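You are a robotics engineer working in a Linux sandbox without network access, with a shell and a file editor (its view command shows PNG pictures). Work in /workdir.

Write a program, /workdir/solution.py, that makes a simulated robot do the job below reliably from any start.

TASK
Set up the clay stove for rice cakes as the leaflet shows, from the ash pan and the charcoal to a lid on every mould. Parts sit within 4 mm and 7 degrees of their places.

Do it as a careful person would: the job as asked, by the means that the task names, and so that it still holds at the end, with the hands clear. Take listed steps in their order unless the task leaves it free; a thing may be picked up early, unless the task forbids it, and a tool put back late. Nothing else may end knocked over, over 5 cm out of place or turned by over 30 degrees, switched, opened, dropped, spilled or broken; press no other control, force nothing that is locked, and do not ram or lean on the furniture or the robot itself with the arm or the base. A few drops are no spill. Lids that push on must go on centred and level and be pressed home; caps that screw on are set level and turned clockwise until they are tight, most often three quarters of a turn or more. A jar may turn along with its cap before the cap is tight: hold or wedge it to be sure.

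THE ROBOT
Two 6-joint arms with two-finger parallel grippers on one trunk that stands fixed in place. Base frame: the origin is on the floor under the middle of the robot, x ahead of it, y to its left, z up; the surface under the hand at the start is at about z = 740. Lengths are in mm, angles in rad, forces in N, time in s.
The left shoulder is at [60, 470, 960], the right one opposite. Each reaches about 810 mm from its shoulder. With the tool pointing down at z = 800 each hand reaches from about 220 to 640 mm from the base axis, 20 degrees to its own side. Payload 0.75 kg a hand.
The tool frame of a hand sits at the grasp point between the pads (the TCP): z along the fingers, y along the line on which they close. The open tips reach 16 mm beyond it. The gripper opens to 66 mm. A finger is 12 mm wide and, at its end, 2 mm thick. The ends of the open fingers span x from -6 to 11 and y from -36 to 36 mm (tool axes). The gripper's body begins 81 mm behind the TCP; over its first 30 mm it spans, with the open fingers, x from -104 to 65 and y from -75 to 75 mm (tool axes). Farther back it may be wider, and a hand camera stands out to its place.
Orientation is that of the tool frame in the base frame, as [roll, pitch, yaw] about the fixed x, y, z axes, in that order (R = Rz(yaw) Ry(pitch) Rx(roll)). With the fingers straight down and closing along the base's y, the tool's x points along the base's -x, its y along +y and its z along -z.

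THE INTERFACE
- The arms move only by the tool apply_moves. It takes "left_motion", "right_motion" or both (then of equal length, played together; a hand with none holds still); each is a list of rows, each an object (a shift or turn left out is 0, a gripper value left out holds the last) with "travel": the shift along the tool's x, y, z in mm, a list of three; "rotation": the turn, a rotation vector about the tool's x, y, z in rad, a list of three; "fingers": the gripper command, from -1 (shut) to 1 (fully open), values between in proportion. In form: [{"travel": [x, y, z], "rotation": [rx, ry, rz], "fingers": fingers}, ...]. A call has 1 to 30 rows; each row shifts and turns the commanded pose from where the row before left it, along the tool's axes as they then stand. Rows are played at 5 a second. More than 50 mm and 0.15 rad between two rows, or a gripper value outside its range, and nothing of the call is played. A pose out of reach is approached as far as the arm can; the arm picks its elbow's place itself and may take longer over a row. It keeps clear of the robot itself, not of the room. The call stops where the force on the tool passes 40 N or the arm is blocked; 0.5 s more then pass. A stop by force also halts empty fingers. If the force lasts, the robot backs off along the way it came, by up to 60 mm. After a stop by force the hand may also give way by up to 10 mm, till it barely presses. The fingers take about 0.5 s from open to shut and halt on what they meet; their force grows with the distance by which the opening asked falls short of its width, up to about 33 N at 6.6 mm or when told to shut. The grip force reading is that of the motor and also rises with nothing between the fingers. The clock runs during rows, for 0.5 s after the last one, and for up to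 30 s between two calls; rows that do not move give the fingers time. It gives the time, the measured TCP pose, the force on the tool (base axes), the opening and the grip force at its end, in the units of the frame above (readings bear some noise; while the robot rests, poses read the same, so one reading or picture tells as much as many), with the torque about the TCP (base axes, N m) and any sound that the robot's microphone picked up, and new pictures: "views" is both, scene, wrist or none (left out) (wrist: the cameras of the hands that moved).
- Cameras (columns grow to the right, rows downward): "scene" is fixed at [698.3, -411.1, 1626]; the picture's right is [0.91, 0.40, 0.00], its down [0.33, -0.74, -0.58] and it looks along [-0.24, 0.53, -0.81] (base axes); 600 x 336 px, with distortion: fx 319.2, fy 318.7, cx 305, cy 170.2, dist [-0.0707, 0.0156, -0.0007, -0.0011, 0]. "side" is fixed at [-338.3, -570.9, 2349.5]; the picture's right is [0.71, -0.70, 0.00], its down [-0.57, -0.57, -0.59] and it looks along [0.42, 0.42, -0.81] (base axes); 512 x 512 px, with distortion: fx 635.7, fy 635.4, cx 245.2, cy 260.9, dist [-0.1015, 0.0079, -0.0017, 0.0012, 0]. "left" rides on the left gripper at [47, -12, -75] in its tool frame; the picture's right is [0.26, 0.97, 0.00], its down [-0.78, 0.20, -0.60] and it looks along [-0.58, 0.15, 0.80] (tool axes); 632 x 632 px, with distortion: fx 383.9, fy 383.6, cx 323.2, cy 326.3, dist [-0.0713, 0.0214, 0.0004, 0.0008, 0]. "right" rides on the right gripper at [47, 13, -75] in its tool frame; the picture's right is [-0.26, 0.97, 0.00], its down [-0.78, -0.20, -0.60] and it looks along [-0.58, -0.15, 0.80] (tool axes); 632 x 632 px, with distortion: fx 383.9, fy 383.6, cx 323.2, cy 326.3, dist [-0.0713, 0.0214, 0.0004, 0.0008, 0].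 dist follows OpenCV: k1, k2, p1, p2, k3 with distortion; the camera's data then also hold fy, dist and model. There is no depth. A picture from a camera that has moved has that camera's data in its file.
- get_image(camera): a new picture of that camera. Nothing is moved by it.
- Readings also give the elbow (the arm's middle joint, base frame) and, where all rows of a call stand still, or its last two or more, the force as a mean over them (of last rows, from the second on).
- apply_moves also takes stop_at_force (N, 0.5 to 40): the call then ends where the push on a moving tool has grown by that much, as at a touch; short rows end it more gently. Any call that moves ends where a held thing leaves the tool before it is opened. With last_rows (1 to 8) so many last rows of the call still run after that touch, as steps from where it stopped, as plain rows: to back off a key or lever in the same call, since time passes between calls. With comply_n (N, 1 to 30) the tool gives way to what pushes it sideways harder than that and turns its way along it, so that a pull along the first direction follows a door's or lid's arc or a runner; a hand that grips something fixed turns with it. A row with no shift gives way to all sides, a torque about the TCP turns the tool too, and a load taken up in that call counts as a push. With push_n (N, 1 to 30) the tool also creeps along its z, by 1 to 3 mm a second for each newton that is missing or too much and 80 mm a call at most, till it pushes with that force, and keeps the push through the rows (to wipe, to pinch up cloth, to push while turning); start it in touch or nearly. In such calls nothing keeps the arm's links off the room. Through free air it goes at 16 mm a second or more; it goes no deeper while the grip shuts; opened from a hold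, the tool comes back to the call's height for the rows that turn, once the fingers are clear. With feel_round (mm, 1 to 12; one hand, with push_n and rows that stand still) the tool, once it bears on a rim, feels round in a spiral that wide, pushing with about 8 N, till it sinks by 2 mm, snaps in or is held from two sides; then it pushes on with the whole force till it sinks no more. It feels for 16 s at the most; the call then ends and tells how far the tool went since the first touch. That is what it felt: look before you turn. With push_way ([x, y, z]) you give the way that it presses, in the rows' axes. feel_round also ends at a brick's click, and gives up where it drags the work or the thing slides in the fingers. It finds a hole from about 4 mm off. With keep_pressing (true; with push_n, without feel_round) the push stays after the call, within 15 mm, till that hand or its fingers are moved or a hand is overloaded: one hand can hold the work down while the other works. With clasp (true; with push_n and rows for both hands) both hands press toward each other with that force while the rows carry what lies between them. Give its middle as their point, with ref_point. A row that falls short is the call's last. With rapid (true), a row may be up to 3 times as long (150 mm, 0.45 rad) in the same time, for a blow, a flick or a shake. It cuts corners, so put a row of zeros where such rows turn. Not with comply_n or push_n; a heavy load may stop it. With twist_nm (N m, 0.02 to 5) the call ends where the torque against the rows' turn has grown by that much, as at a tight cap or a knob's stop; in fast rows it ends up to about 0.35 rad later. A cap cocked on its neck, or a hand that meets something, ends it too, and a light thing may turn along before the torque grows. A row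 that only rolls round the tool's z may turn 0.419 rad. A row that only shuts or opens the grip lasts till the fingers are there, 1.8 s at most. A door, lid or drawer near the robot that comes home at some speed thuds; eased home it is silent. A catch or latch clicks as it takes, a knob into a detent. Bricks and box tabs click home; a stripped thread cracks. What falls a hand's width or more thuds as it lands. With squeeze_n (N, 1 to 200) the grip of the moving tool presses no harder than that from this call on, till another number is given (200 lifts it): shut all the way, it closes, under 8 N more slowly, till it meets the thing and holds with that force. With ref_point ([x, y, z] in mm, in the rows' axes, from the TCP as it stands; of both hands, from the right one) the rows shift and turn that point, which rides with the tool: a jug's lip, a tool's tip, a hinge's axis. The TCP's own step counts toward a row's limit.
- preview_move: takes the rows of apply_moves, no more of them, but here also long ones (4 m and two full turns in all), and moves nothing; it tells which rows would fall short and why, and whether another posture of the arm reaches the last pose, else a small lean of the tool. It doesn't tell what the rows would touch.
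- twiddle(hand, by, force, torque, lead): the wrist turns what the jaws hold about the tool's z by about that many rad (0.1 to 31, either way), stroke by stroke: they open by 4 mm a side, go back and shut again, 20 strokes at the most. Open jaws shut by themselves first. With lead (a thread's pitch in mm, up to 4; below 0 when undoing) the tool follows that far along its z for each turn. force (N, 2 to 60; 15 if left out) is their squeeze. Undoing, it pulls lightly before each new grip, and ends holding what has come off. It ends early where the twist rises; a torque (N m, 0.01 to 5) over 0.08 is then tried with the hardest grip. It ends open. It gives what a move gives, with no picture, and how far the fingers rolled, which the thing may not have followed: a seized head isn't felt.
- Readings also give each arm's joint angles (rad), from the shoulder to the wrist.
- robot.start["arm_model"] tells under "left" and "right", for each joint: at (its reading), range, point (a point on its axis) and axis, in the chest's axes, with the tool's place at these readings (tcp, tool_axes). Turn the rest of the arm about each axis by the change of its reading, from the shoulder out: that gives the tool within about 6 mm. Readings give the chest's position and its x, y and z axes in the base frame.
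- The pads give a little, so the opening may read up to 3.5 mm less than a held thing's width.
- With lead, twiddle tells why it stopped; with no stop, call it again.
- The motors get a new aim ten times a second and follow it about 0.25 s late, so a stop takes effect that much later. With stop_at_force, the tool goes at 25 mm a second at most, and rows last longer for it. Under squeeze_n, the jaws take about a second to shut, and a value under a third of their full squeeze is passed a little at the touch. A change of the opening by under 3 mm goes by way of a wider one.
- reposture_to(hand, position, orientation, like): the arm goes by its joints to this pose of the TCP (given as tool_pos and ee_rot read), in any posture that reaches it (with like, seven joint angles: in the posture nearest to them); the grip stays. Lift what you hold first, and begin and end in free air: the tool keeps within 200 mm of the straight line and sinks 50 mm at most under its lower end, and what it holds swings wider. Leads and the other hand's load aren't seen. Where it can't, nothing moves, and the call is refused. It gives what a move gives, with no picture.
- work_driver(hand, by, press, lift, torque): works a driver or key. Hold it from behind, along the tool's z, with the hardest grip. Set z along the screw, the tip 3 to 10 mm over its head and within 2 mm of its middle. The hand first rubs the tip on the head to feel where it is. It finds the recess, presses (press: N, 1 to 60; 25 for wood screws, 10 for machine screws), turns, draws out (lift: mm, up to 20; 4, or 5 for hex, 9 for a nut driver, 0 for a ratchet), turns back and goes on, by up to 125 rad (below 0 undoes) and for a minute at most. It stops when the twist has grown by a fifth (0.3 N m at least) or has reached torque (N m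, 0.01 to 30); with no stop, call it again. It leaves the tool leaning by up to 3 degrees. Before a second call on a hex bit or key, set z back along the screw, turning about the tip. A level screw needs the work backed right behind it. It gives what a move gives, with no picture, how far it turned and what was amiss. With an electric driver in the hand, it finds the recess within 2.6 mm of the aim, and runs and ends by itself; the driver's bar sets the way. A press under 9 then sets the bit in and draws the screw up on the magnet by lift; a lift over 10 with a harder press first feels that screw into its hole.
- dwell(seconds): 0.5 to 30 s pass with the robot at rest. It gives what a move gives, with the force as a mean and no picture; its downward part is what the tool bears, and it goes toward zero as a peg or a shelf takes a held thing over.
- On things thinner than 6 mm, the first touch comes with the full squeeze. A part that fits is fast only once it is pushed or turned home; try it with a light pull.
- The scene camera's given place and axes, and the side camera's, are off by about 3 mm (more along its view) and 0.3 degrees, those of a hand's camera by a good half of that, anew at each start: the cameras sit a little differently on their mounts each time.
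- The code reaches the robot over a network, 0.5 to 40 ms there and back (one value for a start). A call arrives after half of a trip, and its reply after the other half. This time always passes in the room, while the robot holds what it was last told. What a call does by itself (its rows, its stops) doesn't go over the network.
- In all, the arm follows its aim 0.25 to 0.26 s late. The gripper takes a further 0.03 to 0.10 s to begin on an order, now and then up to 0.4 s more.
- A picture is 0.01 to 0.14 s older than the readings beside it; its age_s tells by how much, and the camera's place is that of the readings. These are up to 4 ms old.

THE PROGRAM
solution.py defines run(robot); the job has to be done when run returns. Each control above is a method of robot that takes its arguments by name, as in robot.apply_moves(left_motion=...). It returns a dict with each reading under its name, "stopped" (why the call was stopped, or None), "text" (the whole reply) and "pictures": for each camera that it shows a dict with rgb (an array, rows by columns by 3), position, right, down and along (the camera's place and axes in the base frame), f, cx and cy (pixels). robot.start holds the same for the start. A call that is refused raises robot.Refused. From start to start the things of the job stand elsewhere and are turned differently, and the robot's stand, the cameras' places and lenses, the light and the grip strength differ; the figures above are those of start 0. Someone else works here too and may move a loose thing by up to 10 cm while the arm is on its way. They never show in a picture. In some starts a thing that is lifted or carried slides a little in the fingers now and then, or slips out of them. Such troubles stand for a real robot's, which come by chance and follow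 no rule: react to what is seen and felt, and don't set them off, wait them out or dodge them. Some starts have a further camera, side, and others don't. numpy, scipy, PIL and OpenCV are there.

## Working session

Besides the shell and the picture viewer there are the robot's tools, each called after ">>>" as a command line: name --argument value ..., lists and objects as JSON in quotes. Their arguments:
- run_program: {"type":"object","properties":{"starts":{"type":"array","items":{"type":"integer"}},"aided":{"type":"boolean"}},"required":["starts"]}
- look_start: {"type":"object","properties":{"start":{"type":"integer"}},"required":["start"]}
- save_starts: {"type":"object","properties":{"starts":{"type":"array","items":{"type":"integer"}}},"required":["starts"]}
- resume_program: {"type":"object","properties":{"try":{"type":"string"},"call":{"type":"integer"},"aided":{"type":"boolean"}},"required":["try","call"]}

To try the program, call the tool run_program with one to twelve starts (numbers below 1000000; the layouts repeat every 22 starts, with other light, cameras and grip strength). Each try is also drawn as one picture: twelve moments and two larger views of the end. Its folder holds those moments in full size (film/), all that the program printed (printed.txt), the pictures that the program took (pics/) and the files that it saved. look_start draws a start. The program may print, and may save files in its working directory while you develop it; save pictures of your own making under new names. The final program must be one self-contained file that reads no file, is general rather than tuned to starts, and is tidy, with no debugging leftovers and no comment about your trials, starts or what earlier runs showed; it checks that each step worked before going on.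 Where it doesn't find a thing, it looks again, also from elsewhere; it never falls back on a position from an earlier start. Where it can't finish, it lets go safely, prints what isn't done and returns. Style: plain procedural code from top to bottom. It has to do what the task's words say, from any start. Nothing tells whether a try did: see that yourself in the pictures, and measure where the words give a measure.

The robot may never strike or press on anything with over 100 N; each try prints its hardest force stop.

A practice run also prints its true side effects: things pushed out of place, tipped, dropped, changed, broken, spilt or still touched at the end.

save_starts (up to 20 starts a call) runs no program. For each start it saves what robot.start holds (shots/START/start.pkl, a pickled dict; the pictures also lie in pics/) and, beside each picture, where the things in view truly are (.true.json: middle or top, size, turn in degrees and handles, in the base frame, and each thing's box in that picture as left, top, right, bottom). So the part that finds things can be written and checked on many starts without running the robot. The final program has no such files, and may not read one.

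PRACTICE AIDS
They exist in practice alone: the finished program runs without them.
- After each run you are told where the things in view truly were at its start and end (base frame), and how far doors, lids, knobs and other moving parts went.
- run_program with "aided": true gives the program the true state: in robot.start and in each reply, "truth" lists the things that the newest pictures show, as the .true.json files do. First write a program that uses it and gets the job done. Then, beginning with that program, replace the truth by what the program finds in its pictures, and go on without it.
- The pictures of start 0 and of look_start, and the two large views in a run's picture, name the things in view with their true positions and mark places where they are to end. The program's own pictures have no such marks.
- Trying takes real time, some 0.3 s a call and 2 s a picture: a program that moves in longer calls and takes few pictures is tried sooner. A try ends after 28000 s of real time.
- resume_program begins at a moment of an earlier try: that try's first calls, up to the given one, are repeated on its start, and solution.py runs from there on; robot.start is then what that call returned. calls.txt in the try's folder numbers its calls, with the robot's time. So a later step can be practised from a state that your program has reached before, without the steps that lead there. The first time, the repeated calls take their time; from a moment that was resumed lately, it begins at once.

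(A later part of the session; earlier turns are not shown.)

```bash
cd /workdir; cat src/p3_plan.py
```

```text
# ---------------------------------------------------------------- planning

OPEN = 66.0
TABLE_BACK = 680.0
EASY_TORQUE = 10.0  # N m that a shoulder raises with strength to spare
TILTS = np.array([0, 8, 16, 22, 28, 32, 36, 40, 43, 46, 49, 52, 55]) * DEG
ROUND = np.arange(24) * 15 * DEG
SIGHT = np.array([-0.27, 0.0, 0.963])

# For each kind: how far the fingers open round it, from how far off it is looked at, the turns
# at which it fits its seat, and its holds. A hold is the point between the pads and the hand's
# heading, both in the part's axes, and the part's width there. Holds after the first one of a pan,
# mould or lid only serve to fetch it from an awkward place.
HANDLING = {
    'pan': Record(opening=36.0, distance=130, turns=[0],
                  holds=[((0, -57, 12.5), np.pi / 2, 12.2)] + [((side * 33.5, 10, 14), turn * np.pi / 2, 2.5)
                                                              for side in (-1, 1) for turn in (-1, 1)]),
    'basket': Record(opening=50.0, distance=100, turns=None, holds=[((0, 0, 47), 0, 18.0)]),
    'plate': Record(opening=35.0, distance=150, turns=[0, np.pi],
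                    holds=[(hole / 2 + 6.5 * UP, bearing(hole) + side * np.pi / 2, 20.5) for hole in HOLES[1:] for side in (-1, 1)]),
    'mould': Record(opening=OPEN, distance=70, turns=None, holds=[((0, 0, 20), 0, 56.0), ((-3, 0, 20), 0, 56.0)]),
    'lid': Record(opening=44.0, distance=70, turns=None, holds=[((0, 0, 26), 0, 17.8), ((-3, 0, 30), 0, 17.8)]),
}


def finger_points(opening):
    return np.vstack([finger_corners(opening, side)[:9] for side in (-1, 1)])


# The gripper's rail, its camera, the housing opposite the camera, and the wrist.
HAND_BODY = np.vstack([block((-26, 26), (-75, -50, -25, 0, 25, 50, 75), (-81, -100)),
                       block((43, 62), (-22, 0, 22), (-73, -90)), block((-65, -90, -104), (-25, 0, 25), (-85, -140)),
                       block((-32, 32), (-32, 32), (-130, -165, -200))])
OPEN_HAND = np.vstack([HAND_BODY, finger_points(OPEN), block((-22, 22), (-62, 62), (-50,))])


def is_round(kind):
    return HANDLING[kind].turns is None


def rings_besides(job, *left_out):
    return solids_of([thing for thing in job.things if all(thing is not other for other in left_out)])


def rings_round(job, thing, on_stove):
    """What the fingers must keep clear of at a part. On the stove they may come close to the plate."""
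    return rings_besides(job, thing, *parts(job, 'plate') * bool(on_stove))


def supposing(job, changed, *instead):
    """The job as it would be with a part left out, and others in its stead."""
    return Record(arms=job.arms, things=[thing for thing in job.things if thing is not changed] + list(instead))


def imagined(kind, pose):
    return Record(kind=kind, pose=pose, base=None)


def gaps(points, rings):
    """How far each point is from the parts."""
    radial = norm(points[:, None, :2] - rings[:, :2], axis=2)
    across = np.maximum(radial - rings[:, 3], rings[:, 2] - radial)
    upright = np.maximum(points[:, 2:] - rings[:, 5], rings[:, 4] - points[:, 2:])
    return np.maximum(across, upright).min(1, initial=500)


def stand_gap(points):
    """How far the points are from the robot's deck and the feet of its arms."""
    x, y, z = points[:, 0], np.abs(points[:, 1]), points[:, 2]
    return min(np.max([x - 180, y - 630, z - 845], 0).min(), np.maximum(np.hypot(x - 60, y - 470) - 115, z - 960).min())


def room(arm, pose, q, opening, rings):
    """The least room that fingers, hand and forearm have to spare at this pose and these joints."""
    _, elbow, wrist, as_read = links(q)
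    body = np.vstack([carried(pose, HAND_BODY), np.linspace(wrist, elbow, 8)[:6] + arm.shoulder - 38 * UP])
    hand = np.vstack([carried(pose, OPEN_HAND), carried(as_read, OPEN_HAND) + arm.shoulder])
    return min(gaps(carried(pose, finger_points(opening)), rings).min() - 1, gaps(body, rings).min() - 4,
               body[:, 2].min() - TABLE - 4, leaflet_gap(arm, body), stand_gap(hand))


def backed_off(pose, distance):
    return shifted(pose, distance * (0.25 * UP - 0.75 * pose[:3, 2]))


def effort(arm, poses, opening, rings, mass=0.0):
    """How awkward these poses are for the arm with a load of that mass. Infinite where one cannot be taken."""
    total = 0
    for pose in poses:
        if norm(pose[:3, 3] - pose[:3, 2] * HAND - arm.shoulder) > WRIST_REACH + 25:
            return np.inf
        q = joints_for(arm, pose, 1)
        spare = joint_room(q)
        gap = room(arm, pose, q, opening, rings) + arm.daring if spare > 0 else -1
        if gap < 0:
            return np.inf
        overhang = max(carried(pose, HAND_BODY)[:, 0].max() - TABLE_BACK, 0)
        failures = sum(norm(pose[:3, 3] - bad[:3, 3]) < 150 and np.trace(pose[:3, :3].T @ bad[:3, :3]) > 2.85 for bad in arm.failed_at)
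        strain = torques(arm, q)[0][1] + 9.81 * mass * norm(pose[:2, 3] - arm.shoulder[:2]) / 1000
        total = max(total, 6 * abs(q[5]) + 6 * abs(q[3]) + 150 * max(0.25 - spare, 0) + 3 * max(11 - gap, 0)
                    + 0.4 * overhang + 15 * failures + 40 * max(strain - EASY_TORQUE, 0))
    return total


def easiest(options):
    """The (effort, ...) option of least effort, or None."""
    return min((option for option in options if option[0] < np.inf), key=lambda option: option[0], default=None)


def pinch(point, heading, tilt):
    return frame(point, hand_axes(heading, tilt)) @ frame(-PAD)


def pick_pose(thing, hold, heading):
    """The tool's pose for a hold. A round part is taken at any heading."""
    if is_round(thing.kind):
        point = carried(hold, PAD) * UP
        return frame(carried(place(thing), point) - point, rot_z(heading)) @ hold
    return (place(thing) if lean_of(place(thing)) > 3 * DEG else upright(place(thing))) @ hold


def headings_for(arm, point, hold, zero):
    """Headings to try at a round part. A hand that is much tilted has to point away from its shoulder."""
    if hold[2, 2] < -np.cos(30 * DEG):
        return ROUND + zero
    return bearing(point - arm.shoulder) + np.arange(-56, 57, 7) * DEG


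def best_pick(job, arm, thing, hold):
    """The easiest heading at which the arm can take a part by this hold."""
    rings = rings_round(job, thing, thing.base)
    headings = headings_for(arm, spot(thing), hold, bearing(place(thing.base or thing)[:3, 0])) if is_round(thing.kind) else [0]
    poses = [(pick_pose(thing, hold, heading), heading) for heading in headings]
    opening = HANDLING[thing.kind].opening
    return easiest((effort(arm, [pose, backed_off(pose, 50)], opening, rings, MASS[thing.kind]), heading) for pose, heading in poses)


def best_drop(job, arm, kind, hold, target, leaving=None):
    """The easiest turn at which the arm can set a part down at the target."""
    how = HANDLING[kind]
    rings = rings_round(job, leaving, target[2, 3] > TABLE + 100)
    zero = bearing(target[:3, 0])
    turns = headings_for(arm, target[:3, 3], hold, zero) - zero if is_round(kind) else how.turns
    poses = [(target @ frame(0, rot_z(turn)) @ hold, turn) for turn in turns]
    return easiest((effort(arm, [pose, shifted(pose, 35 * UP)], how.opening, rings, MASS[kind]), turn) for pose, turn in poses)


def ways_to_take(job, thing, tilts, fetching):
    """The ways in which an arm can take the part, by growing tilt, each with its effort."""
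    holds = HANDLING[thing.kind].holds
    proper = len(holds) if thing.kind == 'plate' else 1
    for tilt in tilts:
        for arm in job.arms:
            for i, (point, heading, width) in enumerate(holds if fetching else holds[:proper]):
                hold = pinch(point, heading, tilt)
                pick = best_pick(job, arm, thing, hold)
                if pick:
                    yield tilt / DEG + pick[0] + 12 * (i >= proper), Record(arm=arm, thing=thing, hold=hold, width=width, heading=pick[1], tilt=tilt)


def plan_move(job, ways, target, drop=best_drop):
    """The easiest of these ways to take a part that also lets it be set down at the target, or None."""
    options = []
    for cost, plan in ways:
        if options and plan.tilt / DEG + 15 > easiest(options)[0]:
            break
        end = drop(job, plan.arm, plan.thing.kind, plan.hold, target, plan.thing)
        if end:
            options.append((cost + end[0], Record(**vars(plan), turn=end[1], target=target)))
    return easiest(options)


def fetches(job, thing):
    """The easiest ways to take a part only to set it down elsewhere on the table."""
    return sorted(sorted(ways_to_take(job, thing, TILTS, True), key=lambda way: way[0])[:10], key=lambda way: way[1].tilt)


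def free_spots(job, kind, remoteness, leaving=None, suits=lambda pose: True):
    """Poses with room for a part on the stretch of table that the parts first stood on, nearest first."""
    rings, body, poses = rings_besides(job, leaving), np.vstack(HULLS[kind]), []
    grid = block(np.arange(job.stove_home[0] + 145 - max(RADIUS[kind], 80), 205 + RADIUS[kind], -20), np.arange(-600, 950, 20), [TABLE])
    for point in sorted(grid[gaps(grid + 5 * UP, rings) > RADIUS[kind] + (25 if is_round(kind) else -10)], key=remoteness):
        if cv2.pointPolygonTest(job.field, tuple(point[:2]), True) > 45 - RADIUS[kind] and all(norm(point - pose[:3, 3]) > 50 for pose in poses):
            turned = [frame(point, rot_z(turn)) for turn in {'pan': ROUND[::3], 'plate': ROUND[:12:3]}.get(kind, [0])]
            poses += [pose for pose in turned if gaps(carried(pose, body), rings).min() > 7 and suits(pose)]
    return poses


def plan_clearing(job, thing, out_of_the_way):
    """A plan that moves a part to a near spot that is out of the way, or None."""
    spots = free_spots(job, thing.kind, lambda point: norm(point - spot(thing)), thing, out_of_the_way)
    ways = fetches(job, thing)
    return easiest(filter(None, (plan_move(job, ways, pose) for pose in spots[:8])))


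def aloft(arm, pose, height):
    """The pose raised to a height and drawn in from the back of the table."""
    out = pose[:3, 3] - arm.shoulder
    reach = 570 + HAND * max(pose[:2, 2] @ out[:2] / norm(out[:2]) - 0.3, 0)
    lifted = shifted(pose, max(height - pose[2, 3], 0) * UP - max(norm(out[:2]) - reach, 0) * way(bearing(out)))
    return within_reach(arm, lifted)


def route(job, arm, goal):
    """The lowest way to the goal that keeps the hand and what it holds clear of everything.

    A held part goes just over the small parts as far as it can, so that it has less far to fall.
    """
    start, rings, low = tool(arm), rings_besides(job), []
    load = carried(arm.grasp, np.vstack(HULLS[arm.held.kind])) if arm.held else PAD[None]

    def spare(pose):
        q, points = joints_for(arm, pose, 1), carried(pose, load)
        return min(room(arm, pose, q, OPEN, rings), gaps(points, rings).min(), stand_gap(points),
                   leaflet_gap(arm, points), 22 + 400 * joint_room(q))

    height = TABLE + 48 + start[2, 3] - carried(start, load)[:, 2].min()
    if arm.held and start[2, 3] < height < goal[2, 3]:
        first, last = aloft(arm, start, height), aloft(arm, shifted(goal, (height - goal[2, 3]) * UP), height)
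        rise = line(start, first, 35)
        clear = list(takewhile(lambda pose: spare(pose) > 10 and spare(shifted(pose, 60 * UP)) > 22, rise + swing(arm, first, last, 12)))
        if len(clear) > len(rise) + 4:
            low, start = rise + swing(arm, first, clear[-1]), clear[-1]
    wanted, ways = min(22, spare(start) - 2, spare(goal) - 2), []
    for height in TABLE + (np.arange(70, 271, 12.5) if arm.held else np.array([70, 100, 140, 180, 220, 270])):
        first, last = aloft(arm, start, height), aloft(arm, goal, height)
        across = swing(arm, first, last)
        poses = line(start, first, 35) + across + line(last, goal, 30)
        least = min(min(map(spare, poses)) - wanted, min(map(spare, across[1:-2]), default=22) - 22)
        ways.append((-least, poses))
        if least >= 0:
            break
    return low + easiest(ways)[1]


def view_pose(arm, target, distance, heading, tilt):
    """The tool's pose at which the camera has the target at that distance, clear of the fingers."""
    axes = hand_axes(heading, tilt)
    side = 1 if arm.name == 'right' else -1
    offset = np.array([47, 12.5 * side, -76]) + distance * (SIGHT - [0, 0.07 * side, 0])
    return within_reach(arm, frame(np.array(target) - axes @ offset, axes))


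def best_view(job, arm, target, distance, headings=ROUND, tilts=(-15, 0, 15, 30)):
    """The easiest pose from which the arm sees the target and stays well clear of the parts, or None."""
    rings, options = rings_besides(job) + [0, 0, -25, 25, 0, 25], []
    for heading in headings:
        for tilt in tilts:
            pose = view_pose(arm, target, distance, heading, tilt * DEG)
            askew = np.cross(carried(inv(pose @ arm.mount), target), inv(arm.mount)[:3, :3] @ SIGHT)
            options.append((effort(arm, [pose], OPEN, rings) + 0.3 * abs(tilt) + 0.4 * norm(askew), pose))
    return easiest(options)
```

```bash
cd /workdir; sed -n 1,300p src/p4_work.py
```

```text
# ---------------------------------------------------------------- going and looking

PARKED = {'left': frame((330, 620, 1040), hand_axes(20 * DEG, 0)), 'right': frame((310, -490, 1040), hand_axes(0, 0))}

# Places on the table to look at, with the hand's heading and tilt in degrees.
SURVEY = [('left', 340, 560, 10, -12), ('left', 480, 350, -70, -8), ('left', 340, 150, 10, -15),
          ('right', 400, -80, 100, -10), ('right', 400, -260, 10, -12), ('right', 620, -130, 30, 0),
          ('right', 340, 60, 30, -10), ('right', 470, -400, -50, -8), ('left', 620, 200, -30, 0),
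          ('left', 520, 580, 0, -10), ('left', 380, 800, 70, -10)]


def move(job, arm, poses, **options):
    if not follow(job, arm, poses, **options):
        raise Trouble(f'the {arm.name} arm was stopped: {job.reply["stopped"] or "out of reach"}')


def settle(job, arm, pose, within, tries=4):
    """Corrects the tool's place until it is that close across, and twice that close in height."""
    for _ in range(tries):
        if norm(miss(arm, pose) * [1, 1, 0.5]) < within:
            break
        move(job, arm, [pose])


def park(job, arm):
    if not arm.parked:
        move(job, arm, route(job, arm, PARKED[arm.name]))
        arm.parked = True


def go(job, arm, goal, **options):
    """Takes the tool to a pose in free air, with the other arm out of the way."""
    for each in job.arms:
        if each.adrift:
            anchor(job, each)
        if each is not arm:
            park(job, each)
    move(job, arm, route(job, arm, goal), **options)


def look_from(job, arm, pose, seek=False):
    go(job, arm, pose, picture=True, opening=None if arm.held else OPEN)
    return look(job, arm, seek)


def look_at(job, target, distance, **choices):
    """Looks at a place with the arm that does so more easily."""
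    views = [(best_view(job, arm, target, distance, **choices), arm) for arm in job.arms]
    best = easiest((view[0] + 15 * arm.parked, view[1], arm) for view, arm in views if view)
    return best and look_from(job, best[2], best[1], seek=True)


def look_for(job, thing, distance, headings=ROUND):
    """Looks where a part should be. A pan in the stove shows only from the front."""
    if thing.kind == 'pan' and thing.base:
        headings = bearing(place(thing)[:3, 1]) + np.array([-25, 0, 25]) * DEG
        look_at(job, carried(place(thing), [0, -50, 20]), 0.8 * distance, headings=headings, tilts=(15, 25, 35))
    else:
        look_at(job, spot(thing) + {'stove': 100, 'plate': 50}.get(thing.kind, 0) * UP, distance, headings=headings)


def survey(job, kinds):
    """Looks over the whole table, in up to three rounds, until the map has every part of these kinds."""
    for shift, turn in ((0, 0), (-45, 35), (45, -35)):
        for name, x, y, heading, tilt in SURVEY:
            if set(kinds) & set(lacking(job)):
                arm = job.arms[name == 'right']
                look_from(job, arm, view_pose(arm, [x, y + shift, TABLE], 400, (heading + turn) * DEG, tilt * DEG), seek=True)


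def take_stock(job):
    """Seeks the parts that have gone missing: first near where they were, then all over the table."""
    if any(thing.misses for thing in job.things):
        for distance, headings in ((300, ROUND), (400, ROUND[3::6]), (240, ROUND[::6])):
            for thing in sorted(job.things, key=lambda thing: thing.kind != 'stove'):
                if thing.misses and thing.kind in lacking(job):
                    look_for(job, thing, distance, headings)
        survey(job, [thing.kind for thing in job.things if thing.misses])
    for thing in [thing for thing in job.things if thing.misses]:
        if thing.kind == 'stove':
            raise Trouble('the stove was not found again')
        forget(job, thing)


# ---------------------------------------------------------------- taking and setting down

def holding(arm):
    return bool(arm.held) and max(arm.plan.width - 6, arm.plan.width / 2) < arm.opening < arm.plan.width + 5


def check_hold(job, arm):
    """Makes sure from the last picture that the part is still in the fingers."""
    if not holding(arm):
        raise Trouble(f'the {arm.held.kind} slipped out of the fingers')
    log('  hold', job, arm)


def check_level(job, arm):
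    """Makes sure that the held part has not swung so far that the hand would hit something on setting it level."""
    check_hold(job, arm)
    if lean_of(arm.plan.hold @ arm.grasp) > 11 * DEG:
        raise Trouble(f'the {arm.held.kind} has swung in the fingers')


def check_stove(job, *views):
    """Makes sure that the stove is not missing, and that it or a part on it showed in one of these views."""
    marks = [thing for thing in job.things if thing.kind == 'stove' or thing.seated]
    if stove_of(job).misses or (views and not any(thing.seen == view.time for thing in marks for view in views)):
        stove_of(job).misses += 1
        raise Trouble('the stove is not where it was seen')


def carry(job, arm, poses, **options):
    """Moves the held part, and looks at it and at what lies ahead."""
    move(job, arm, poses, picture=True, **options)
    look(job, arm)
    check_hold(job, arm)


def cramped(arm, pose, kind, rings):
    """Whether the hand would touch something on taking or leaving that kind of part at this pose."""
    return room(arm, pose, joints_for(arm, pose), HANDLING[kind].opening, rings) + arm.daring < -4


def check_pick(job, plan, planned):
    """Makes sure from the last picture that the part can be taken as planned, and gives the tool's pose for that."""
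    arm, thing = plan.arm, plan.thing
    view = look(job, arm)
    pose = pick_pose(thing, plan.hold, plan.heading)
    log('take', job, arm, plan)
    if thing.seen != view.time:
        thing.misses += 1
        raise Trouble(f'the {thing.kind} is not where it was seen')
    if norm(pose[:3, 3] - planned[:3, 3]) > 15:
        raise Trouble(f'the {thing.kind} has moved')
    if cramped(arm, pose, thing.kind, rings_round(job, thing, thing.base)):
        raise Trouble(f'something has come in the way of the {thing.kind}')
    return pose


def lift_off(job, arm, pose):
    """Lifts the part that has been gripped at this pose. From under the stove's flaring wall it is first drawn out."""
    axis = spot(stove_of(job))[:2]
    hull = carried(pose @ arm.grasp, np.vstack(HULLS[arm.held.kind]))
    tucked = 130 - norm(hull[:, :2] - axis, axis=1).min()
    if tucked > 0 and norm(hull[:, :2].mean(0) - axis) > 135:
        pose = shifted(pose, tucked * way(bearing(hull[:, :2].mean(0) - axis)) + 4 * UP)
        move(job, arm, line(tool(arm), pose, 10), touching=True)
    carry(job, arm, line(tool(arm), shifted(pose, 35 * UP), 14))


def take(job, plan):
    """Looks at the part from close by, takes it and lifts it."""
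    arm, thing, how = plan.arm, plan.thing, HANDLING[plan.thing.kind]
    pose = pick_pose(thing, plan.hold, plan.heading)
    go(job, arm, within_reach(arm, backed_off(pose, how.distance)), picture=True, opening=OPEN)
    pose = check_pick(job, plan, pose)
    if how.distance > 70:
        move(job, arm, line(tool(arm), backed_off(pose, 50), 30), picture=True)
        pose = check_pick(job, plan, pose)
    above = backed_off(pose, 22)
    move(job, arm, line(tool(arm), above, 30), opening=how.opening)
    settle(job, arm, above, 2.0)
    move(job, arm, line(above, pose, 12), touching=True)
    if miss(arm, pose)[2] > 4:
        loosen(job, thing, 8, 5 * DEG)
        raise Trouble(f'the fingers landed on the {thing.kind}')
    settle(job, arm, pose, 1.6, 2)
    taken_at = tool(arm)
    grip(job, arm, 0)
    if not max(plan.width - 5, plan.width / 2) < arm.opening < plan.width + 3:
        loosen(job, thing, 8, 5 * DEG)
        raise Trouble(f'the fingers missed the {thing.kind}')
    arm.grasp = inv(taken_at) @ pose @ inv(plan.hold)
    arm.grasp[1, 3] = inv(plan.hold)[1, 3]
    arm.held, arm.plan, arm.mishaps = thing, plan, 0
    forget(job, thing)
    if not (thing.kind == 'pan' and thing.base):
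        lift_off(job, arm, pose)


def let_go(job, arm, base=None):
    """Opens the fingers and puts the part on the map where it was."""
    kind, pose = arm.held.kind, tool(arm) @ arm.grasp
    arm.held = None
    grip(job, arm, min(arm.plan.width + 12, OPEN))
    if base:
        return remember(job, kind, inv(place(base)) @ pose, [2.5] * 3 + [2 / RADIUS[kind]] * 3, base, 1)
    return remember(job, kind, on_table(pose), ON_TABLE * [3, 3, 1, 1, 1, 0.05], None, 1)


def step_back(job, arm, distance):
    """Draws the open hand off what it has set down, and looks at it."""
    start = tool(arm)
    clear = shifted(start, 16 * UP)
    move(job, arm, line(start, clear, 12), touching=True)
    move(job, arm, line(clear, within_reach(arm, backed_off(clear, distance - 16)), 30), picture=True, opening=OPEN)
    return look(job, arm)


def set_aside(job, arm, target, turn):
    """Sets the held part down on the table."""
    kind = arm.held.kind

    def pose_at(height):
        return shifted(upright(target, turn) @ inv(arm.grasp), height * UP)

    if norm(miss(arm, pose_at(0))) > 45:
        look_from(job, arm, within_reach(arm, pose_at(35)))
        check_hold(job, arm)
        if cramped(arm, pose_at(0), kind, rings_besides(job)):
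            raise Trouble(f'the hand has no room to set the {kind} down')
    move(job, arm, line(tool(arm), pose_at(0), 10), touching=True)
    let_go(job, arm)
    step_back(job, arm, HANDLING[kind].distance)


def shift_part(job, plan):
    take(job, plan)
    set_aside(job, plan.arm, plan.target, plan.turn)


def set_in(job, plan, seat):
    """Carries the held part over its seat, looks at both, and lowers it in without pressing on what is below."""
    arm, entry = plan.arm, seat.entry

    def pose_at(height):
        return shifted(upright(aim_at(job, seat), plan.turn) @ inv(arm.grasp), height * UP)

    first = look_from(job, arm, within_reach(arm, pose_at(max(entry + 25, LEVEL['plate'] - LEVEL[seat.kind] + 20))))
    check_level(job, arm)
    check_stove(job)
    carry(job, arm, line(tool(arm), pose_at(entry), 14))
    check_stove(job, first, arm.view)
    settle(job, arm, pose_at(entry), 1.2)
    move(job, arm, line(pose_at(entry), pose_at(4), 7))
    tips_gap = gaps(carried(pose_at(0), finger_points(OPEN)), solids_of(parts(job, 'plate'))).min()
    last = pose_at(np.clip(1.5 - tips_gap, 0.5, 3))
    for _ in range(3):
        settle(job, arm, pose_at(4), 0.8, 3)
        move(job, arm, [last], touching=True)
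        log('  down', np.round(miss(arm, pose_at(0)), 1), 'tips %.1f' % tips_gap)
        if norm(miss(arm, last)[:2]) < 1:
            break
    thing = let_go(job, arm, stove_of(job))
    step_back(job, arm, HANDLING[seat.kind].distance)
    return thing


def note_fall(job, arm):
    """Puts a part that has slipped out on the map below the hand, to be sought there."""
    kind, stove, pose = arm.held.kind, stove_of(job), upright(tool(arm) @ arm.grasp)
    on_stove = inv(stove.pose) @ pose
    if norm(on_stove[:2, 3]) < (182 if kind == 'pan' else 120):
        on_stove[2, 3] = LEVEL.get(kind, 5)
        fallen = remember(job, kind, on_stove, [6, 6, 5, 0.1, 0.1, 0.1], stove)
    else:
        fallen = remember(job, kind, on_table(pose), ON_TABLE * [8, 8, 1, 1, 1, 0.1])
    fallen.misses, arm.held = 1, None


def put_down(job, arm):
    """Sets the held part down on the table: where it is if it hangs low and clear, or else on the nearest free spot."""
    pose, kind, rings = tool(arm) @ arm.grasp, arm.held.kind, rings_besides(job)
    clear = gaps(carried(on_table(pose), np.vstack(HULLS[kind])), rings).min() > 3
    arm.mishaps += 1
    if arm.mishaps == 1 and pose[2, 3] < TABLE + 40 and clear and not cramped(arm, on_table(pose) @ inv(arm.grasp), kind, rings):
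        return set_aside(job, arm, on_table(pose), 0)
    lift_clear(job, arm)
    spots = free_spots(job, kind, lambda point: norm(point - pose[:3, 3]))[:40]
    drops = [(best_drop(job, arm, kind, inv(arm.grasp), target), target) for target in spots]
    best = easiest((drop[0] + 0.3 * norm((target - pose)[:3, 3]), target, drop[1]) for drop, target in drops if drop)
    if not best:
        raise Trouble(f'there is no room to put the {kind} down')
    set_aside(job, arm, best[1], best[2])


def lift_clear(job, arm):
    if tool(arm)[2, 3] < TABLE + 220:
        follow(job, arm, line(tool(arm), within_reach(arm, backed_off(tool(arm), 45)), 15), touching=True)


def recover(job):
    """After a trouble, empties both hands and lifts them clear."""
    for arm in sorted(job.arms, key=lambda arm: bool(arm.held)):
        if not arm.parked:
            arm.failed_at.append(tool(arm))
        if arm.held and not holding(arm):
            note_fall(job, arm)
        if not arm.held:
            grip(job, arm, max(arm.opening + 8, 30) if arm.opening < 58 else OPEN)
            lift_clear(job, arm)
        elif arm.held.kind == 'pan' and in_doorway(job, arm):
            leave_pan(job, arm)
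        else:
            put_down(job, arm)
```

```bash
cd /workdir; sed -n 300,573p src/p4_work.py
```

```text
# ---------------------------------------------------------------- the stove and the ash pan

# The doorway is only 3 mm wider than the pan. So the pan goes in askew, one corner first, is laid
# against that corner's jamb and only then straightened. Each row gives, for the pan's nose: the
# distance from home, the height over the sill, the shift to the side and the skew in degrees.
PAN_WAY = np.array([(140, 45, -2.5, 13), (128, 16, -2.5, 13), (128, -3, -2.5, 13),
                    (126, 2.3, -2.5, 13), (122.5, 2.3, -2.5, 13), (119.5, 2.3, -2.5, 13),
                    (116, 2.3, -2.5, 13), (112, 1.8, -2.5, 13), (108.5, 1, -1.5, 13), (106, 0.5, 1.5, 13), (104, 0, 4, 13),
                    (101.5, 0, 4.5, 10), (99, 0, 5, 7), (96, 0, 5, 4.5), (92, 0, 4, 2), (87, 0, 2, 0),
                    (60, 0, 0, 0), (30, 0, 0, 0), (0, 0, 0, 0)])
PAN_DOWN, PAN_AIM, PAN_CORNER, PAN_STRAIGHTEN = PAN_WAY[:3], PAN_WAY[3:6], PAN_WAY[6:11], PAN_WAY[11:16]

# Dragged by its rim, the stove turns about a point this far beyond its middle, and trails the hand.
DRAG_PIVOT, DRAG_LAG = 75.0, 3 * DEG


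def find_doorway(job):
    """The notches give the stove's turn but for half a round. A look at its wall settles that."""
    for distance in (270, 320, 230):
        stove, options = stove_of(job), []
        for flip in (0, np.pi):
            pose = upright(stove.pose, flip)
            headings = bearing(pose[:3, 1]) + np.array([-40, -20, 0, 20, 40]) * DEG
            for arm in job.arms:
                view = best_view(job, arm, carried(pose, [0, -110, 35]), distance, headings, (15, 25))
                options += [(view[0], view[1], arm, flip)] if view else []
        if not options:
            continue
        _, pose, arm, flip = easiest(options)
        view = look_from(job, arm, pose)
        pose = inv(camera(arm)) @ upright(stove.pose, flip)
        score = match(view, np.r_[JAMBS, LINTEL], pose)
        log('door', flip, round(score, 2))
        if stove.seen == view.time and in_sight(view, JAMBS, pose).mean() > 0.7 and not 0.25 < score < 0.4:
            if (score > 0.3) == bool(flip):
                turn_half_round(job, stove)
            return
    raise Trouble("the stove's opening was not found")


def pan_drawn(out, rise=0, side=0, skew=0):
    """The pan's pose from its home, for a row of its way. Its handle goes up as it comes out."""
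    dip = 2 * DEG * np.clip((out - 15) / 50, 0, 1)
    return frame(PAN_NOSE + [side, -out, rise], rot_z(skew * DEG) @ rot_x(-dip)) @ frame(-PAN_NOSE)


def pan_way(job, arm, kind, hold, target, *ignored):
    """The effort of sliding the pan home along its own axis, or None. A nearly straight wrist steers badly."""
    poses = [target @ pan_drawn(*row) for row in PAN_WAY[[0, 2, 10, 15, 16, 18]]]
    outline = np.vstack([carried(pose, np.vstack(HULLS['pan'])) for pose in poses])
    if gaps(outline, rings_besides(job, stove_of(job), *ignored)).min() < 0:
        return None
    straight = 150 * max(0.45 - joints_for(arm, poses[1] @ hold, 1)[4], 0)
    return easiest([(straight + effort(arm, [pose @ hold for pose in poses[:2] + poses[3::2]], 24, rings_besides(job, *ignored)), 0.0)])


def pans_lane(stove_pose):
    """Points that the pan and the hand pass on their way into the stove."""
    hand = carried(pinch(*HANDLING['pan'].holds[0][:2], 28 * DEG), np.vstack([HAND_BODY, finger_points(24)]))
    points = np.vstack(HULLS['pan'] + [hand])
    return np.vstack([carried(stove_pose @ PAN_HOME @ pan_drawn(*row), points) for row in PAN_WAY[[2, 10, 15, 16, 17]]])


def in_pans_way(job, stove_pose):
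    lane = pans_lane(stove_pose)
    return [thing for thing in job.things if thing.kind not in ('stove', 'pan') and gaps(lane, solids_of([thing])).min() < 12]


def turn_wanted(job):
    """The turn of the stove after which the pan can be slid in with room to spare, best the way of the last turn."""
    stove, pan = stove_of(job), parts(job, 'pan')[0]
    arm, turns = nearer_arm(job, place(pan)), np.arange(-180, 180, 5) * DEG
    efforts = np.full(len(turns), np.inf)
    for i, turn in enumerate(turns):
        pose = upright(stove.pose, turn)
        crowd, lane = in_pans_way(job, pose), pans_lane(pose)
        clearing = sum(10 + 0.3 * max(RADIUS[thing.kind] - norm(lane - spot(thing), axis=1).min(), 0) for thing in crowd)
        for tilt in TILTS[3:5]:
            found = pan_way(job, arm, 'pan', pinch(*HANDLING['pan'].holds[0][:2], tilt), pose @ PAN_HOME, pan, *crowd)
            efforts[i] = min(efforts[i], found[0] + tilt / DEG + clearing) if found else efforts[i]
    options = [(efforts[len(turns) // 2] - 15, 0.0)]
    for spread in (0, 1, 2):
        worst = np.max([np.roll(efforts, step) for step in range(-spread, spread + 1)], 0)
        options += zip(worst + 20 * (2 - spread) + (0.15 + 0.5 * (turns * job.last_turn < 0)) * np.abs(turns) / DEG, turns)
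    if not easiest(options):
        raise Trouble('there is no room to slide the pan in')
    log('turn wanted', np.round(np.array(easiest(options)) / [1, DEG]), 'now', np.round(options[0][0] + 15), 'door', round(bearing(-stove.pose[:3, 1]) / DEG))
    return easiest(options)[1]


def crampedness(job, shift):
    """How hard the small parts round the stove are to fetch, were the stove shifted so and full of lids."""
    stove = stove_of(job)
    pose = shifted(stove.pose, shift)
    total = 2 * max(norm(pose[:3, 3] - job.stove_home) - 42, 0) + 3 * max(135 - gaps(pose[None, :3, 3] + 5 * UP, rings_besides(job, stove))[0], 0)
    for thing in parts(job, 'mould') + parts(job, 'lid'):
        if norm(spot(thing) - job.stove_home) < (340 if spot(thing)[0] > job.stove_home[0] + 60 else 240):
            alone = Record(arms=job.arms, things=[imagined('stove', pose), imagined('all lids', pose)])
            total += min([cost for cost, _ in islice(ways_to_take(alone, thing, TILTS[::2], True), 4)] + [200])
    return total


def stove_goal(job):
    """The spot, within 4 cm of where the stove stands, at which it is least in the way."""
    shifts = [np.zeros(3)] + [length * way(angle * DEG) for length in (20, 38) for angle in (90, 135, 180)]
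    return spot(stove_of(job)) + min(shifts, key=lambda shift: crampedness(job, shift) + 0.3 * norm(shift))


def rim_places(job):
    """The directions from the stove's middle in which its rim can be pinched, clear of the notches."""
    return [stove_of(job).pose[:3, :3] @ way(angle) for angle in ROUND if abs(np.sin(angle)) > 0.3]


def turning_strokes(job, by):
    """The strokes that turn the stove by an angle, each with a cost for where it takes the stove."""
    stove, strokes = stove_of(job), []
    for out in rim_places(job):
        steps = [spun(np.eye(4), spot(stove) - DRAG_PIVOT * out, by * share) for share in eased(int(abs(by) / (3.5 * DEG)) + 2)]
        after = carried(steps[-1], spot(stove))
        astray = norm(after - job.stove_goal) + max(after[0] - job.stove_home[0] - 15, 0)
        strokes.append((astray + 2 * max(150 - gaps(after[None] + 5 * UP, rings_besides(job, stove))[0], 0), out, steps))
    return strokes


def pulling_strokes(job, shift):
    """The strokes that shift the stove, best by the rim that leads."""
    steps = [frame(shift * (1 + 4 / norm(shift)) * share) for share in eased(int(norm(shift) / 8) + 2)]
    return [(100 * norm(out - shift / norm(shift)), out, steps) for out in rim_places(job) if abs(out @ shift) > 0.8 * norm(shift)]


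def drag_stove(job, strokes, insist=False):
    """Pinches the stove's rim and drags it by the easiest of these strokes. To insist is to add what the soft arm gave."""
    stove, options = stove_of(job), []
    rings = rings_besides(job, stove)
    for cost, out, steps in strokes:
        for arm in job.arms:
            for side in (-1, 1):
                for tilt in (0, 15 * DEG):
                    start = pinch(spot(stove) + 120 * out + 118 * UP, bearing(out) + side * np.pi / 2, tilt)
                    poses = [backed_off(start, 50), start, steps[len(steps) // 2] @ start, steps[-1] @ start]
                    options.append((cost + effort(arm, poses, 36, rings) + 15 * arm.parked + tilt / DEG, arm, inv(stove.pose) @ start, steps))
    if not easiest(options):
        raise Trouble("the stove's rim is out of reach")
    _, arm, hold, steps = easiest(options)
    before = stove.pose
    check_stove(job, look_from(job, arm, within_reach(arm, backed_off(stove.pose @ hold, 110))))
    stove = stove_of(job)
    if norm(spot(stove) - before[:3, 3]) > 15:
        raise Trouble('the stove has moved')
    start = stove.pose @ hold
    move(job, arm, line(tool(arm), backed_off(start, 16), 30), opening=36)
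    settle(job, arm, backed_off(start, 16), 2.0)
    move(job, arm, line(tool(arm), start, 8), touching=True)
    grip(job, arm, 0)
    stove.misses = 1
    if not 7 < arm.opening < 30:
        raise Trouble("the fingers missed the stove's rim")
    start = tool(arm)
    end = steps[-1] @ start
    if follow(job, arm, [step @ start for step in steps], touching=True) and insist:
        follow(job, arm, line(end, shifted(end, -miss(arm, end) * [1, 1, 0]), 8), touching=True)
    stove.pose = on_table(tool(arm) @ inv(start) @ stove.pose)
    loosen(job, stove, 10, 6 * DEG)
    play(job, arm, [resting_command(arm)])
    grip(job, arm, 40)
    move(job, arm, line(tool(arm), within_reach(arm, shifted(tool(arm), 50 * UP)), 20))
    take_stock(job)
    log('drag', np.round(step_of(steps[-1])[5] / DEG), 'turned', np.round(step_of(stove_of(job).pose @ inv(before))[5] / DEG, 1), 'shift', np.round((stove_of(job).pose - before)[:2, 3]), 'planned', np.round((steps[-1] @ before - before)[:2, 3]), 'from home', np.round(spot(stove_of(job)) - job.stove_home)[:2], 'goal', np.round(job.stove_goal - job.stove_home)[:2])


def make_way_for_pan(job):
    """Turns the stove's opening toward free table, pulls it out of the arms' way, and clears its opening."""
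    for _ in range(10):
        turn, shift = turn_wanted(job), (job.stove_goal - spot(stove_of(job))) * [1, 1, 0]
        if turn:
            job.last_turn = turn
            drag_stove(job, turning_strokes(job, turn / np.ceil(abs(turn) / (36 * DEG)) + DRAG_LAG * np.sign(turn)))
        elif job.pulls < 3 and norm(shift) > 10 and crampedness(job, np.zeros(3)) > crampedness(job, shift) + 15:
            job.pulls += 1
            drag_stove(job, pulling_strokes(job, shift), insist=True)
        else:
            break
    lane = pans_lane(stove_of(job).pose)
    for thing in in_pans_way(job, stove_of(job).pose):
        best = plan_clearing(job, thing, lambda pose: gaps(lane, solids_of([imagined(thing.kind, pose)])).min() > 18)
        if best:
            shift_part(job, best[1])


def check_doorway(job, plan):
    """Looks from where the hand will hold the pan, and makes sure that the jambs are where the map has them."""
    check_stove(job, look_from(job, plan.arm, plan.target @ pan_drawn(*PAN_WAY[0]) @ plan.hold))
    log('rehearse', job, plan.arm)
    stove = stove_of(job)
    jambs = stove.found.on_edge[np.isin(stove.found.edges[:, 0], JAMBS[:, 0])]
    if jambs.sum() < 0.4 * len(jambs):
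        loosen(job, stove, 3, 8 * DEG)
        stove.misses = 1
        take_stock(job)
        find_doorway(job)
        raise Trouble("the stove's opening is not where it was seen")
    if norm(carried(stove.pose, PAN_HOME[:3, 3]) - plan.target[:3, 3]) > 15:
        raise Trouble('the stove has moved')


def pan_nose(job, arm):
    """Where the nose of the held pan is: its distance from home, its height over the sill and its shift to the side."""
    side, along, rise = carried(inv(upright(stove_of(job).pose) @ PAN_HOME) @ tool(arm) @ arm.grasp, PAN_NOSE) - PAN_NOSE
    return np.array([-along, rise, side])


def in_doorway(job, arm):
    out, rise, side = pan_nose(job, arm)
    return out < 120 and abs(rise) < 15 and abs(side) < 30


def leave_pan(job, arm):
    """Lets go of the pan in the stove, draws the hand back and looks. The pan's place counts only if the stove shows too."""
    thing = let_go(job, arm, stove_of(job))
    loosen(job, stove_of(job), 3, 2 * DEG)
    out = shifted(tool(arm), -45 * tool(arm)[:3, 2])
    move(job, arm, line(tool(arm), out, 15), touching=True)
    move(job, arm, line(out, backed_off(out, 50), 30), picture=True, opening=OPEN)
    view = look(job, arm)
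    if stove_of(job).seen != view.time:
        stove_of(job).misses, thing.seen = 1, None
    return thing


def enter_doorway(job, arm, pose_at, offset):
    """Aims the pan at the doorway by sight and feeds its nose in. Tells whether it went in."""
    carry(job, arm, line(tool(arm), pose_at(PAN_DOWN[2]), 10))
    for _ in range(3):
        for i, row in enumerate(PAN_AIM + offset):
            (carry if i else move)(job, arm, [pose_at(row)])
            log('  nose', np.round(pan_nose(job, arm), 1))
        if (np.abs(pan_nose(job, arm) - row[:3]) < [5, 1.3, 2.5]).all():
            break
    check_stove(job)
    for rows, slack in ((PAN_CORNER, 6.5), (PAN_STRAIGHTEN, 7)):
        move(job, arm, [pose_at(row) for row in rows + offset], touching=True)
        log('  in', offset, np.round(pan_nose(job, arm), 1), job.reply[arm.name + '_force'])
        if pan_nose(job, arm)[0] > rows[-1, 0] + slack:
            loosen(job, stove_of(job), 3, 1.5 * DEG)
            return False
    return True


def slide_in(job, plan, seat):
    """Brings the held pan to the doorway and slides it home. Where it is held up, it aims anew."""
    arm = plan.arm

    def pose_at(row):
        return seat_pose(job, seat) @ pan_drawn(*row) @ inv(arm.grasp)

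    if not plan.thing.base:
        look_from(job, arm, pose_at(PAN_DOWN[0]))
        check_level(job, arm)
        check_stove(job)
        move(job, arm, line(tool(arm), pose_at(PAN_DOWN[1]), 14))
    for higher, aside in ((0, 0), (0, 0), (-1.5, 0), (0, 2.5), (0, -2.5), (1.5, 0), (-3, 0), (3, 0), (None, None)):
        if pan_nose(job, arm)[0] < 95:
            break
        if in_doorway(job, arm):
            move(job, arm, line(tool(arm), shifted(tool(arm), (pan_nose(job, arm)[0] - 128) * seat_pose(job, seat)[:3, 1]), 10), touching=True)
        if higher is None:
            raise Trouble('the pan did not go into the opening')
        if enter_doorway(job, arm, pose_at, np.array([0, higher, aside, 0])):
            break
    start = pan_nose(job, arm)[0]
    move(job, arm, [pose_at([start - (start + 5) * share]) for share in eased(int(start / 12) + 2)], touching=True)
    log('  home', np.round(pan_nose(job, arm), 1), job.reply[arm.name + '_force'])
    return leave_pan(job, arm)
```

```bash
cd /workdir; cat src/p5_main.py src/devlog.py src/dev.py
```

```text
# ---------------------------------------------------------------- the job

def list_seats():
    """The places to fill, in the leaflet's order. Each lies on the stove or on the part in another."""
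    def seat(kind, under, pose, entry, play=0.0):
        return Record(kind=kind, under=under, pose=pose, entry=entry, play=play, part=None, searches=0)

    plate = seat('plate', None, frame(LEVEL['plate'] * UP), 15)
    moulds = [seat('mould', plate, frame(hole + (LEVEL['mould'] - LEVEL['plate']) * UP), 16, 0.8) for hole in HOLES]
    lids = [seat('lid', mould, frame((LEVEL['lid'] - LEVEL['mould']) * UP), 10, 1.5) for mould in moulds]
    return [seat('pan', None, PAN_HOME, 0), seat('basket', None, frame(LEVEL['basket'] * UP), 13), plate] + moulds + lids


def seat_pose(job, seat):
    return upright(place(seat.under.part if seat.under else stove_of(job))) @ seat.pose


def astray(job, point):
    """How far a point is, sideways, from where the nearest mould stands when all is centred."""
    return min(((point - hole) * [1, 1, 0] for hole in carried(upright(stove_of(job).pose), HOLES)), key=norm)


def aim_at(job, seat):
    """The seat's pose, moved within its play so as to make up for the parts below."""
    pose = seat_pose(job, seat)
    off = astray(job, pose[:3, 3])
    return shifted(pose, -off * min(0.6, seat.play / (norm(off) + 1e-9)))


def misfit(job, thing, seat):
    """How far the part is from its seat, as a share of the 4 mm and 7 degrees allowed.

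    The plate is judged at its holes, as their places depend on its turn. The doorway guides the pan,
    so its depth counts most.
    """
    off = inv(seat_pose(job, seat)) @ place(thing)
    turn = 0 if is_round(thing.kind) else wrap(bearing(off[:3, 0]), np.pi)
    shift = norm(off[:3, 3] * ([0.4, 0.8, 0.4] if thing.kind == 'pan' else [1, 1, 0.7])) + 67 * abs(turn) * (thing.kind == 'plate')
    if seat.under:
        shift = max(shift, norm(astray(job, spot(thing))))
    log('  sits', thing.kind, np.round(off[:3, 3], 1), 'astray %.1f' % norm(astray(job, spot(thing))), 'lean', round(lean_of(off) / DEG, 1), 'turn', round(turn / DEG, 1), job, next((a for a in job.arms if a.view and a.view.time == thing.seen), None), thing)
    return max(shift / 4, max(abs(turn), lean_of(off)) / (7 * DEG))


def claim(job, seat, allowed):
    """Gives the seat to a part that was seen to sit in it, if there is one."""
    for thing in parts(job, seat.kind):
        if thing.base and thing.seen and not thing.seated and not thing.misses and misfit(job, thing, seat) < allowed:
            seat.part, thing.seated = thing, True
            return True
    return False


def plan_relay(job, seat, thing, tilts, drop):
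    """A plan that brings a part to a spot from which an arm can take it on to the seat, or None."""
    target, ways, options = seat_pose(job, seat), fetches(job, thing), []
    if not ways:
        return None
    shoulders = easiest(ways)[1].arm.shoulder, nearer_arm(job, target).shoulder
    spots = free_spots(job, thing.kind, lambda point: sum(norm(point - shoulder) ** 4 for shoulder in shoulders), thing)
    for pose in [on_table(target @ pan_drawn(135))] * (seat.kind == 'pan') + spots:
        first, moved = len(options) < 4 and plan_move(job, ways, pose), imagined(thing.kind, pose)
        then = supposing(job, thing, moved)
        onward = first and plan_move(then, ways_to_take(then, moved, tilts, False), target, drop)
        options += [(first[0] + 2 * onward[0], first[1])] if onward else []
    return easiest(options)


def plan_unblocking(job, thing):
    """A plan that moves the nearest small part that can be moved away from this one, or None."""
    others = [other for other in parts(job, 'mould') + parts(job, 'lid') if other is not thing and not other.base]
    for other in sorted(others, key=lambda other: norm(spot(other) - spot(thing))):
        best = norm(spot(other) - spot(thing)) < 200 and plan_clearing(job, other, lambda pose: norm(pose[:3, 3] - spot(thing)) > 220)
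        if best:
            return best
    return None


def nearer_arm(job, pose):
    return min(job.arms, key=lambda arm: norm(arm.shoulder - pose[:3, 3]))


def choose(job, seat):
    """A plan for the seat, and whether it leads right there.

    If none does, a part is first moved on the table. Only where that fails too are the margins round the hand cut.
    """
    drop, target = pan_way if seat.kind == 'pan' else best_drop, seat_pose(job, seat)
    tilts = TILTS[3:7] if seat.kind == 'pan' else TILTS[:6]
    loose = sorted((thing for thing in parts(job, seat.kind) if not thing.seated),
                   key=lambda thing: norm(spot(thing) - nearer_arm(job, target).shoulder) - 1000 * bool(thing.base))
    planners = (lambda thing: plan_move(job, ways_to_take(job, thing, tilts, False), target, drop),
                lambda thing: plan_relay(job, seat, thing, tilts, drop), lambda thing: plan_unblocking(job, thing))
    for daring in (0, 4, 9):
        for arm in job.arms:
            arm.daring = daring
        for planner in planners:
            best = next(filter(None, map(planner, loose)), None)
            if best:
                return best[1], planner is planners[0]
    raise Trouble(f'no arm can bring a {seat.kind} to its place')


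def try_to_fill(job, seat, allowed):
    take_stock(job)
    if claim(job, seat, allowed):
        return
    if all(thing.seated for thing in parts(job, seat.kind)):
        survey(job, [seat.kind])
    if all(thing.seated for thing in parts(job, seat.kind)):
        seat.searches += 1
        raise Trouble(f'no loose {seat.kind} was found')
    if seat.kind == 'pan' and not any(thing.base for thing in job.things):
        make_way_for_pan(job)
    plan, direct = choose(job, seat)
    if not direct:
        return shift_part(job, plan)
    if seat.kind == 'pan' and not plan.thing.base:
        check_doorway(job, plan)
    take(job, plan)
    thing = (slide_in if seat.kind == 'pan' else set_in)(job, plan, seat)
    thing.misses = int(not thing.seen)
    take_stock(job)
    claim(job, seat, allowed)


def attempt(job, step, *details):
    """Does a step, after clearing up what the one before left undone. Tells whether it went through."""
    try:
        if job.troubled:
            recover(job)
        job.troubled = False
        step(job, *details)
    except (Trouble, job.robot.Refused) as trouble:
        print(trouble)
        job.troubled = True
    return not job.troubled


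def fill(job, seat):
    """Works at a seat until a part is seen to sit in it, asking less of it at each try."""
    job.kind = seat.kind
    for allowed in np.linspace(0.42 if seat.kind == 'plate' else 0.7, 0.9, 10):
        if not seat.part and seat.searches < 2:
            attempt(job, try_to_fill, seat, allowed)
    note_covers(job)
    return bool(seat.part)


def note_covers(job):
    """Marks the seated parts that others hide."""
    for seat in job.seats:
        above = [other for other in job.seats if other.under is seat or (seat.kind, other.kind) == ('basket', 'plate')]
        if seat.part:
            seat.part.covered = bool(above) and all(other.part for other in above)


def inspect(job, kind):
    """Looks afresh at the seated parts of a kind, and frees the seats of those that do not sit well."""
    seats = [seat for seat in job.seats if seat.kind == kind and seat.part and not seat.part.covered]
    for seat in seats:
        seat.part.seen = None
        loosen(job, seat.part, 2, 1.5 * DEG)
    for distance in (230, 280, 200):
        unseen = [seat.part for seat in seats if not seat.part.seen]
        if unseen and kind == 'pan':
            look_for(job, unseen[0], distance)
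        elif unseen:
            look_at(job, np.mean([spot(thing) for thing in unseen], 0), distance)
    for seat in seats:
        if not seat.part.seen or misfit(job, seat.part, seat) > 0.9:
            print(f'a {kind} does not sit well')
            seat.part.seated, seat.part.misses, seat.part = False, int(not seat.part.seen), None
    note_covers(job)


def find_parts(job):
    survey(job, COUNT)
    if not parts(job, 'stove'):
        raise Trouble('the stove was not found')
    job.stove_home = spot(stove_of(job)).copy()
    for arm in job.arms:
        arm.leaflet = job.stove_home[:2] + [150, 15]
    for thing in [thing for thing in job.things if leaflet_gap(job.arms[0], spot(thing)[None]) < 0]:
        forget(job, thing)
    survey(job, COUNT)
    job.field = cv2.convexHull(np.float32([spot(thing) + RADIUS[thing.kind] * way(a) for thing in job.things for a in ROUND])[:, :2].copy())
    find_doorway(job)
    job.stove_goal = stove_goal(job)


def set_up(job):
    """Fills the seats kind by kind, and inspects the moulds, the lids and at last the pan again."""
    for kind, inspected in (('pan', []), ('basket', []), ('plate', []), ('mould', ['mould']), ('lid', ['lid']), ('pan', ['pan'])):
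        seats = [seat for seat in job.seats if seat.kind == kind]
        for _ in range(3):
            if not all(seat.part or fill(job, seat) for seat in seats):
                return
            if inspected:
                attempt(job, inspect, kind)
            if all(seat.part for seat in seats):
                break
        else:
            return


def withdraw(job):
    for arm in job.arms:
        go(job, arm, PARKED[arm.name])
        arm.parked = True


def run(robot):
    job = Record(robot=robot, arms=[new_arm('left'), new_arm('right')], things=[], seats=list_seats(), kind=None,
                 troubled=False, last_turn=0.0, pulls=0, doubt=np.diag(np.tile(ERROR_SPREAD, 2) ** 2))
    note(job, robot.start)
    for arm in job.arms:
        arm.command = ideal_joints(arm, read_pose(job, arm))
        take_view(job, arm)
    if any(attempt(job, find_parts) for _ in range(3)):
        set_up(job)
    finish(job)


def finish(job):
    """Takes the hands clear and tells what is not done. A part that cannot be set down is let go low over what is below."""
    if not any(attempt(job, withdraw) for _ in range(3)):
        for arm in job.arms:
            if arm.held:
                rows = [{'travel': (read_pose(job, arm)[:3, :3].T @ [0, 0, -10]).tolist()}] * 30
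                note(job, job.robot.apply_moves(**{arm.name + '_motion': rows}, stop_at_force=12))
                arm.command, arm.held = ideal_joints(arm, read_pose(job, arm)), None
            grip(job, arm, OPEN)
            lift_clear(job, arm)
    undone = [seat.kind for seat in job.seats if not seat.part]
    print('Not done: ' + ', '.join(f'{undone.count(kind)} {kind}' for kind in COUNT if kind in undone) if undone else 'The stove is set up.')

# ---- development log
_lines = []
def log(*words):
    out = []; job = next((w for w in words if hasattr(w, 'things')), None)
    for w in words:
        if w is job or w is None: continue
        if hasattr(w, 'shoulder'):
            out.append(w.name[0].upper() + ' t%d' % round(np.arccos(min(1, -tool(w)[2, 2])) / DEG))
            if w.held: out.append('%s %s op %.1f' % (np.round(step_of(w.plan.hold @ w.grasp) / [1, 1, 1, DEG, DEG, DEG], 1), 'S%.2f' % w.held.found.support if w.held.seen == w.view.time else 'UNSEEN', w.opening))
            out.append('[' + ' '.join(t.kind[:2] + '%d' % (100 * t.found.support) for t in job.things if t.seen == w.view.time and (t.base or t.kind == 'stove')) + ']')
            out.append('miss:' + ','.join(t.kind for t in job.things if t.misses) if any(t.misses for t in job.things) else '')
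        elif hasattr(w, 'heading'): out.append('%s %s %s clock %d' % (w.thing.kind, np.round(spot(w.thing)).astype(int), 'S%.2f' % w.thing.found.support if w.thing.seen == w.arm.view.time else 'UNSEEN', job.reply['clock']))
        elif hasattr(w, 'kind'): out.append('S%.2f' % w.found.support if w.seen else 'UNSEEN')
        else: out.append(str(w))
    _emit(' '.join(o for o in out if o))
_emit = print

# ---- development only: records all calls
import pickle as _pickle, copy as _copy, os as _os
np.set_printoptions(suppress=True, linewidth=200)
class _Rec:
    def __init__(s, robot):
        s._r = robot; s.start = robot.start; s.Refused = robot.Refused; s.log = []; s.states = {}; s._keep('start', {}, robot.start)
    def _keep(s, name, kw, r):
        d = {k: v for k, v in r.items() if k != 'pictures'}
        d['pictures'] = {c: {**{k: v for k, v in p.items() if k != 'rgb'}, 'hash': int(p['rgb'][::7, ::7].astype(np.int64).sum())} for c, p in (r.get('pictures') or {}).items()}
        s.log.append((name, kw, d))
    def __getattr__(s, name):
        def call(**kw):
            r = getattr(s._r, name)(**kw); s._keep(name, kw, r); return r
        return call
def _emit(text):
    open('dev.txt', 'a').write('%d %s\n' % (len(_rec.log) - 1, text))
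_print = print
def print(*words):
    _emit('!! ' + ' '.join(map(str, words))); _print(*words)
class _Pick(_pickle.Pickler):
    def persistent_id(s, o):
        return 'x' if o is _rec or (isinstance(o, Record) and (hasattr(o, 'layers') or hasattr(o, 'on_edge'))) or (isinstance(o, dict) and 'pictures' in o) else None
class _Unpick(_pickle.Unpickler):
    def persistent_load(s, p): return None
_try_to_fill = try_to_fill
def try_to_fill(job, seat, *a):
    import io
    f = io.BytesIO(); _Pick(f).dump(job); _rec.states[len(_rec.log) - 1] = f.getvalue()
    _try_to_fill(job, seat, *a)
_run = run
def run(robot):
    global _rec
    _rec = _Rec(robot)
    try:
        if robot.start['clock'] > 1:
            job = _Unpick(open('/workdir/tmp/resume.pkl', 'rb')).load(); job.robot = _rec; note(job, robot.start)
            _rec.states[0] = open('/workdir/tmp/resume.pkl', 'rb').read()
            set_up(job); finish(job)
        else:
            _run(_rec)
    finally:
        _pickle.dump(_rec.log, open('log.pkl', 'wb')); _pickle.dump(_rec.states, open('states.pkl', 'wb'))
        _print('clock', _rec.log[-1][2]['clock'], 'calls', len(_rec.log))

# ---- development only: experiments chosen in tmp/exp_mode.py
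if _os.path.exists('/workdir/tmp/exp_mode.py'):
    exec(open('/workdir/tmp/exp_mode.py').read())
```

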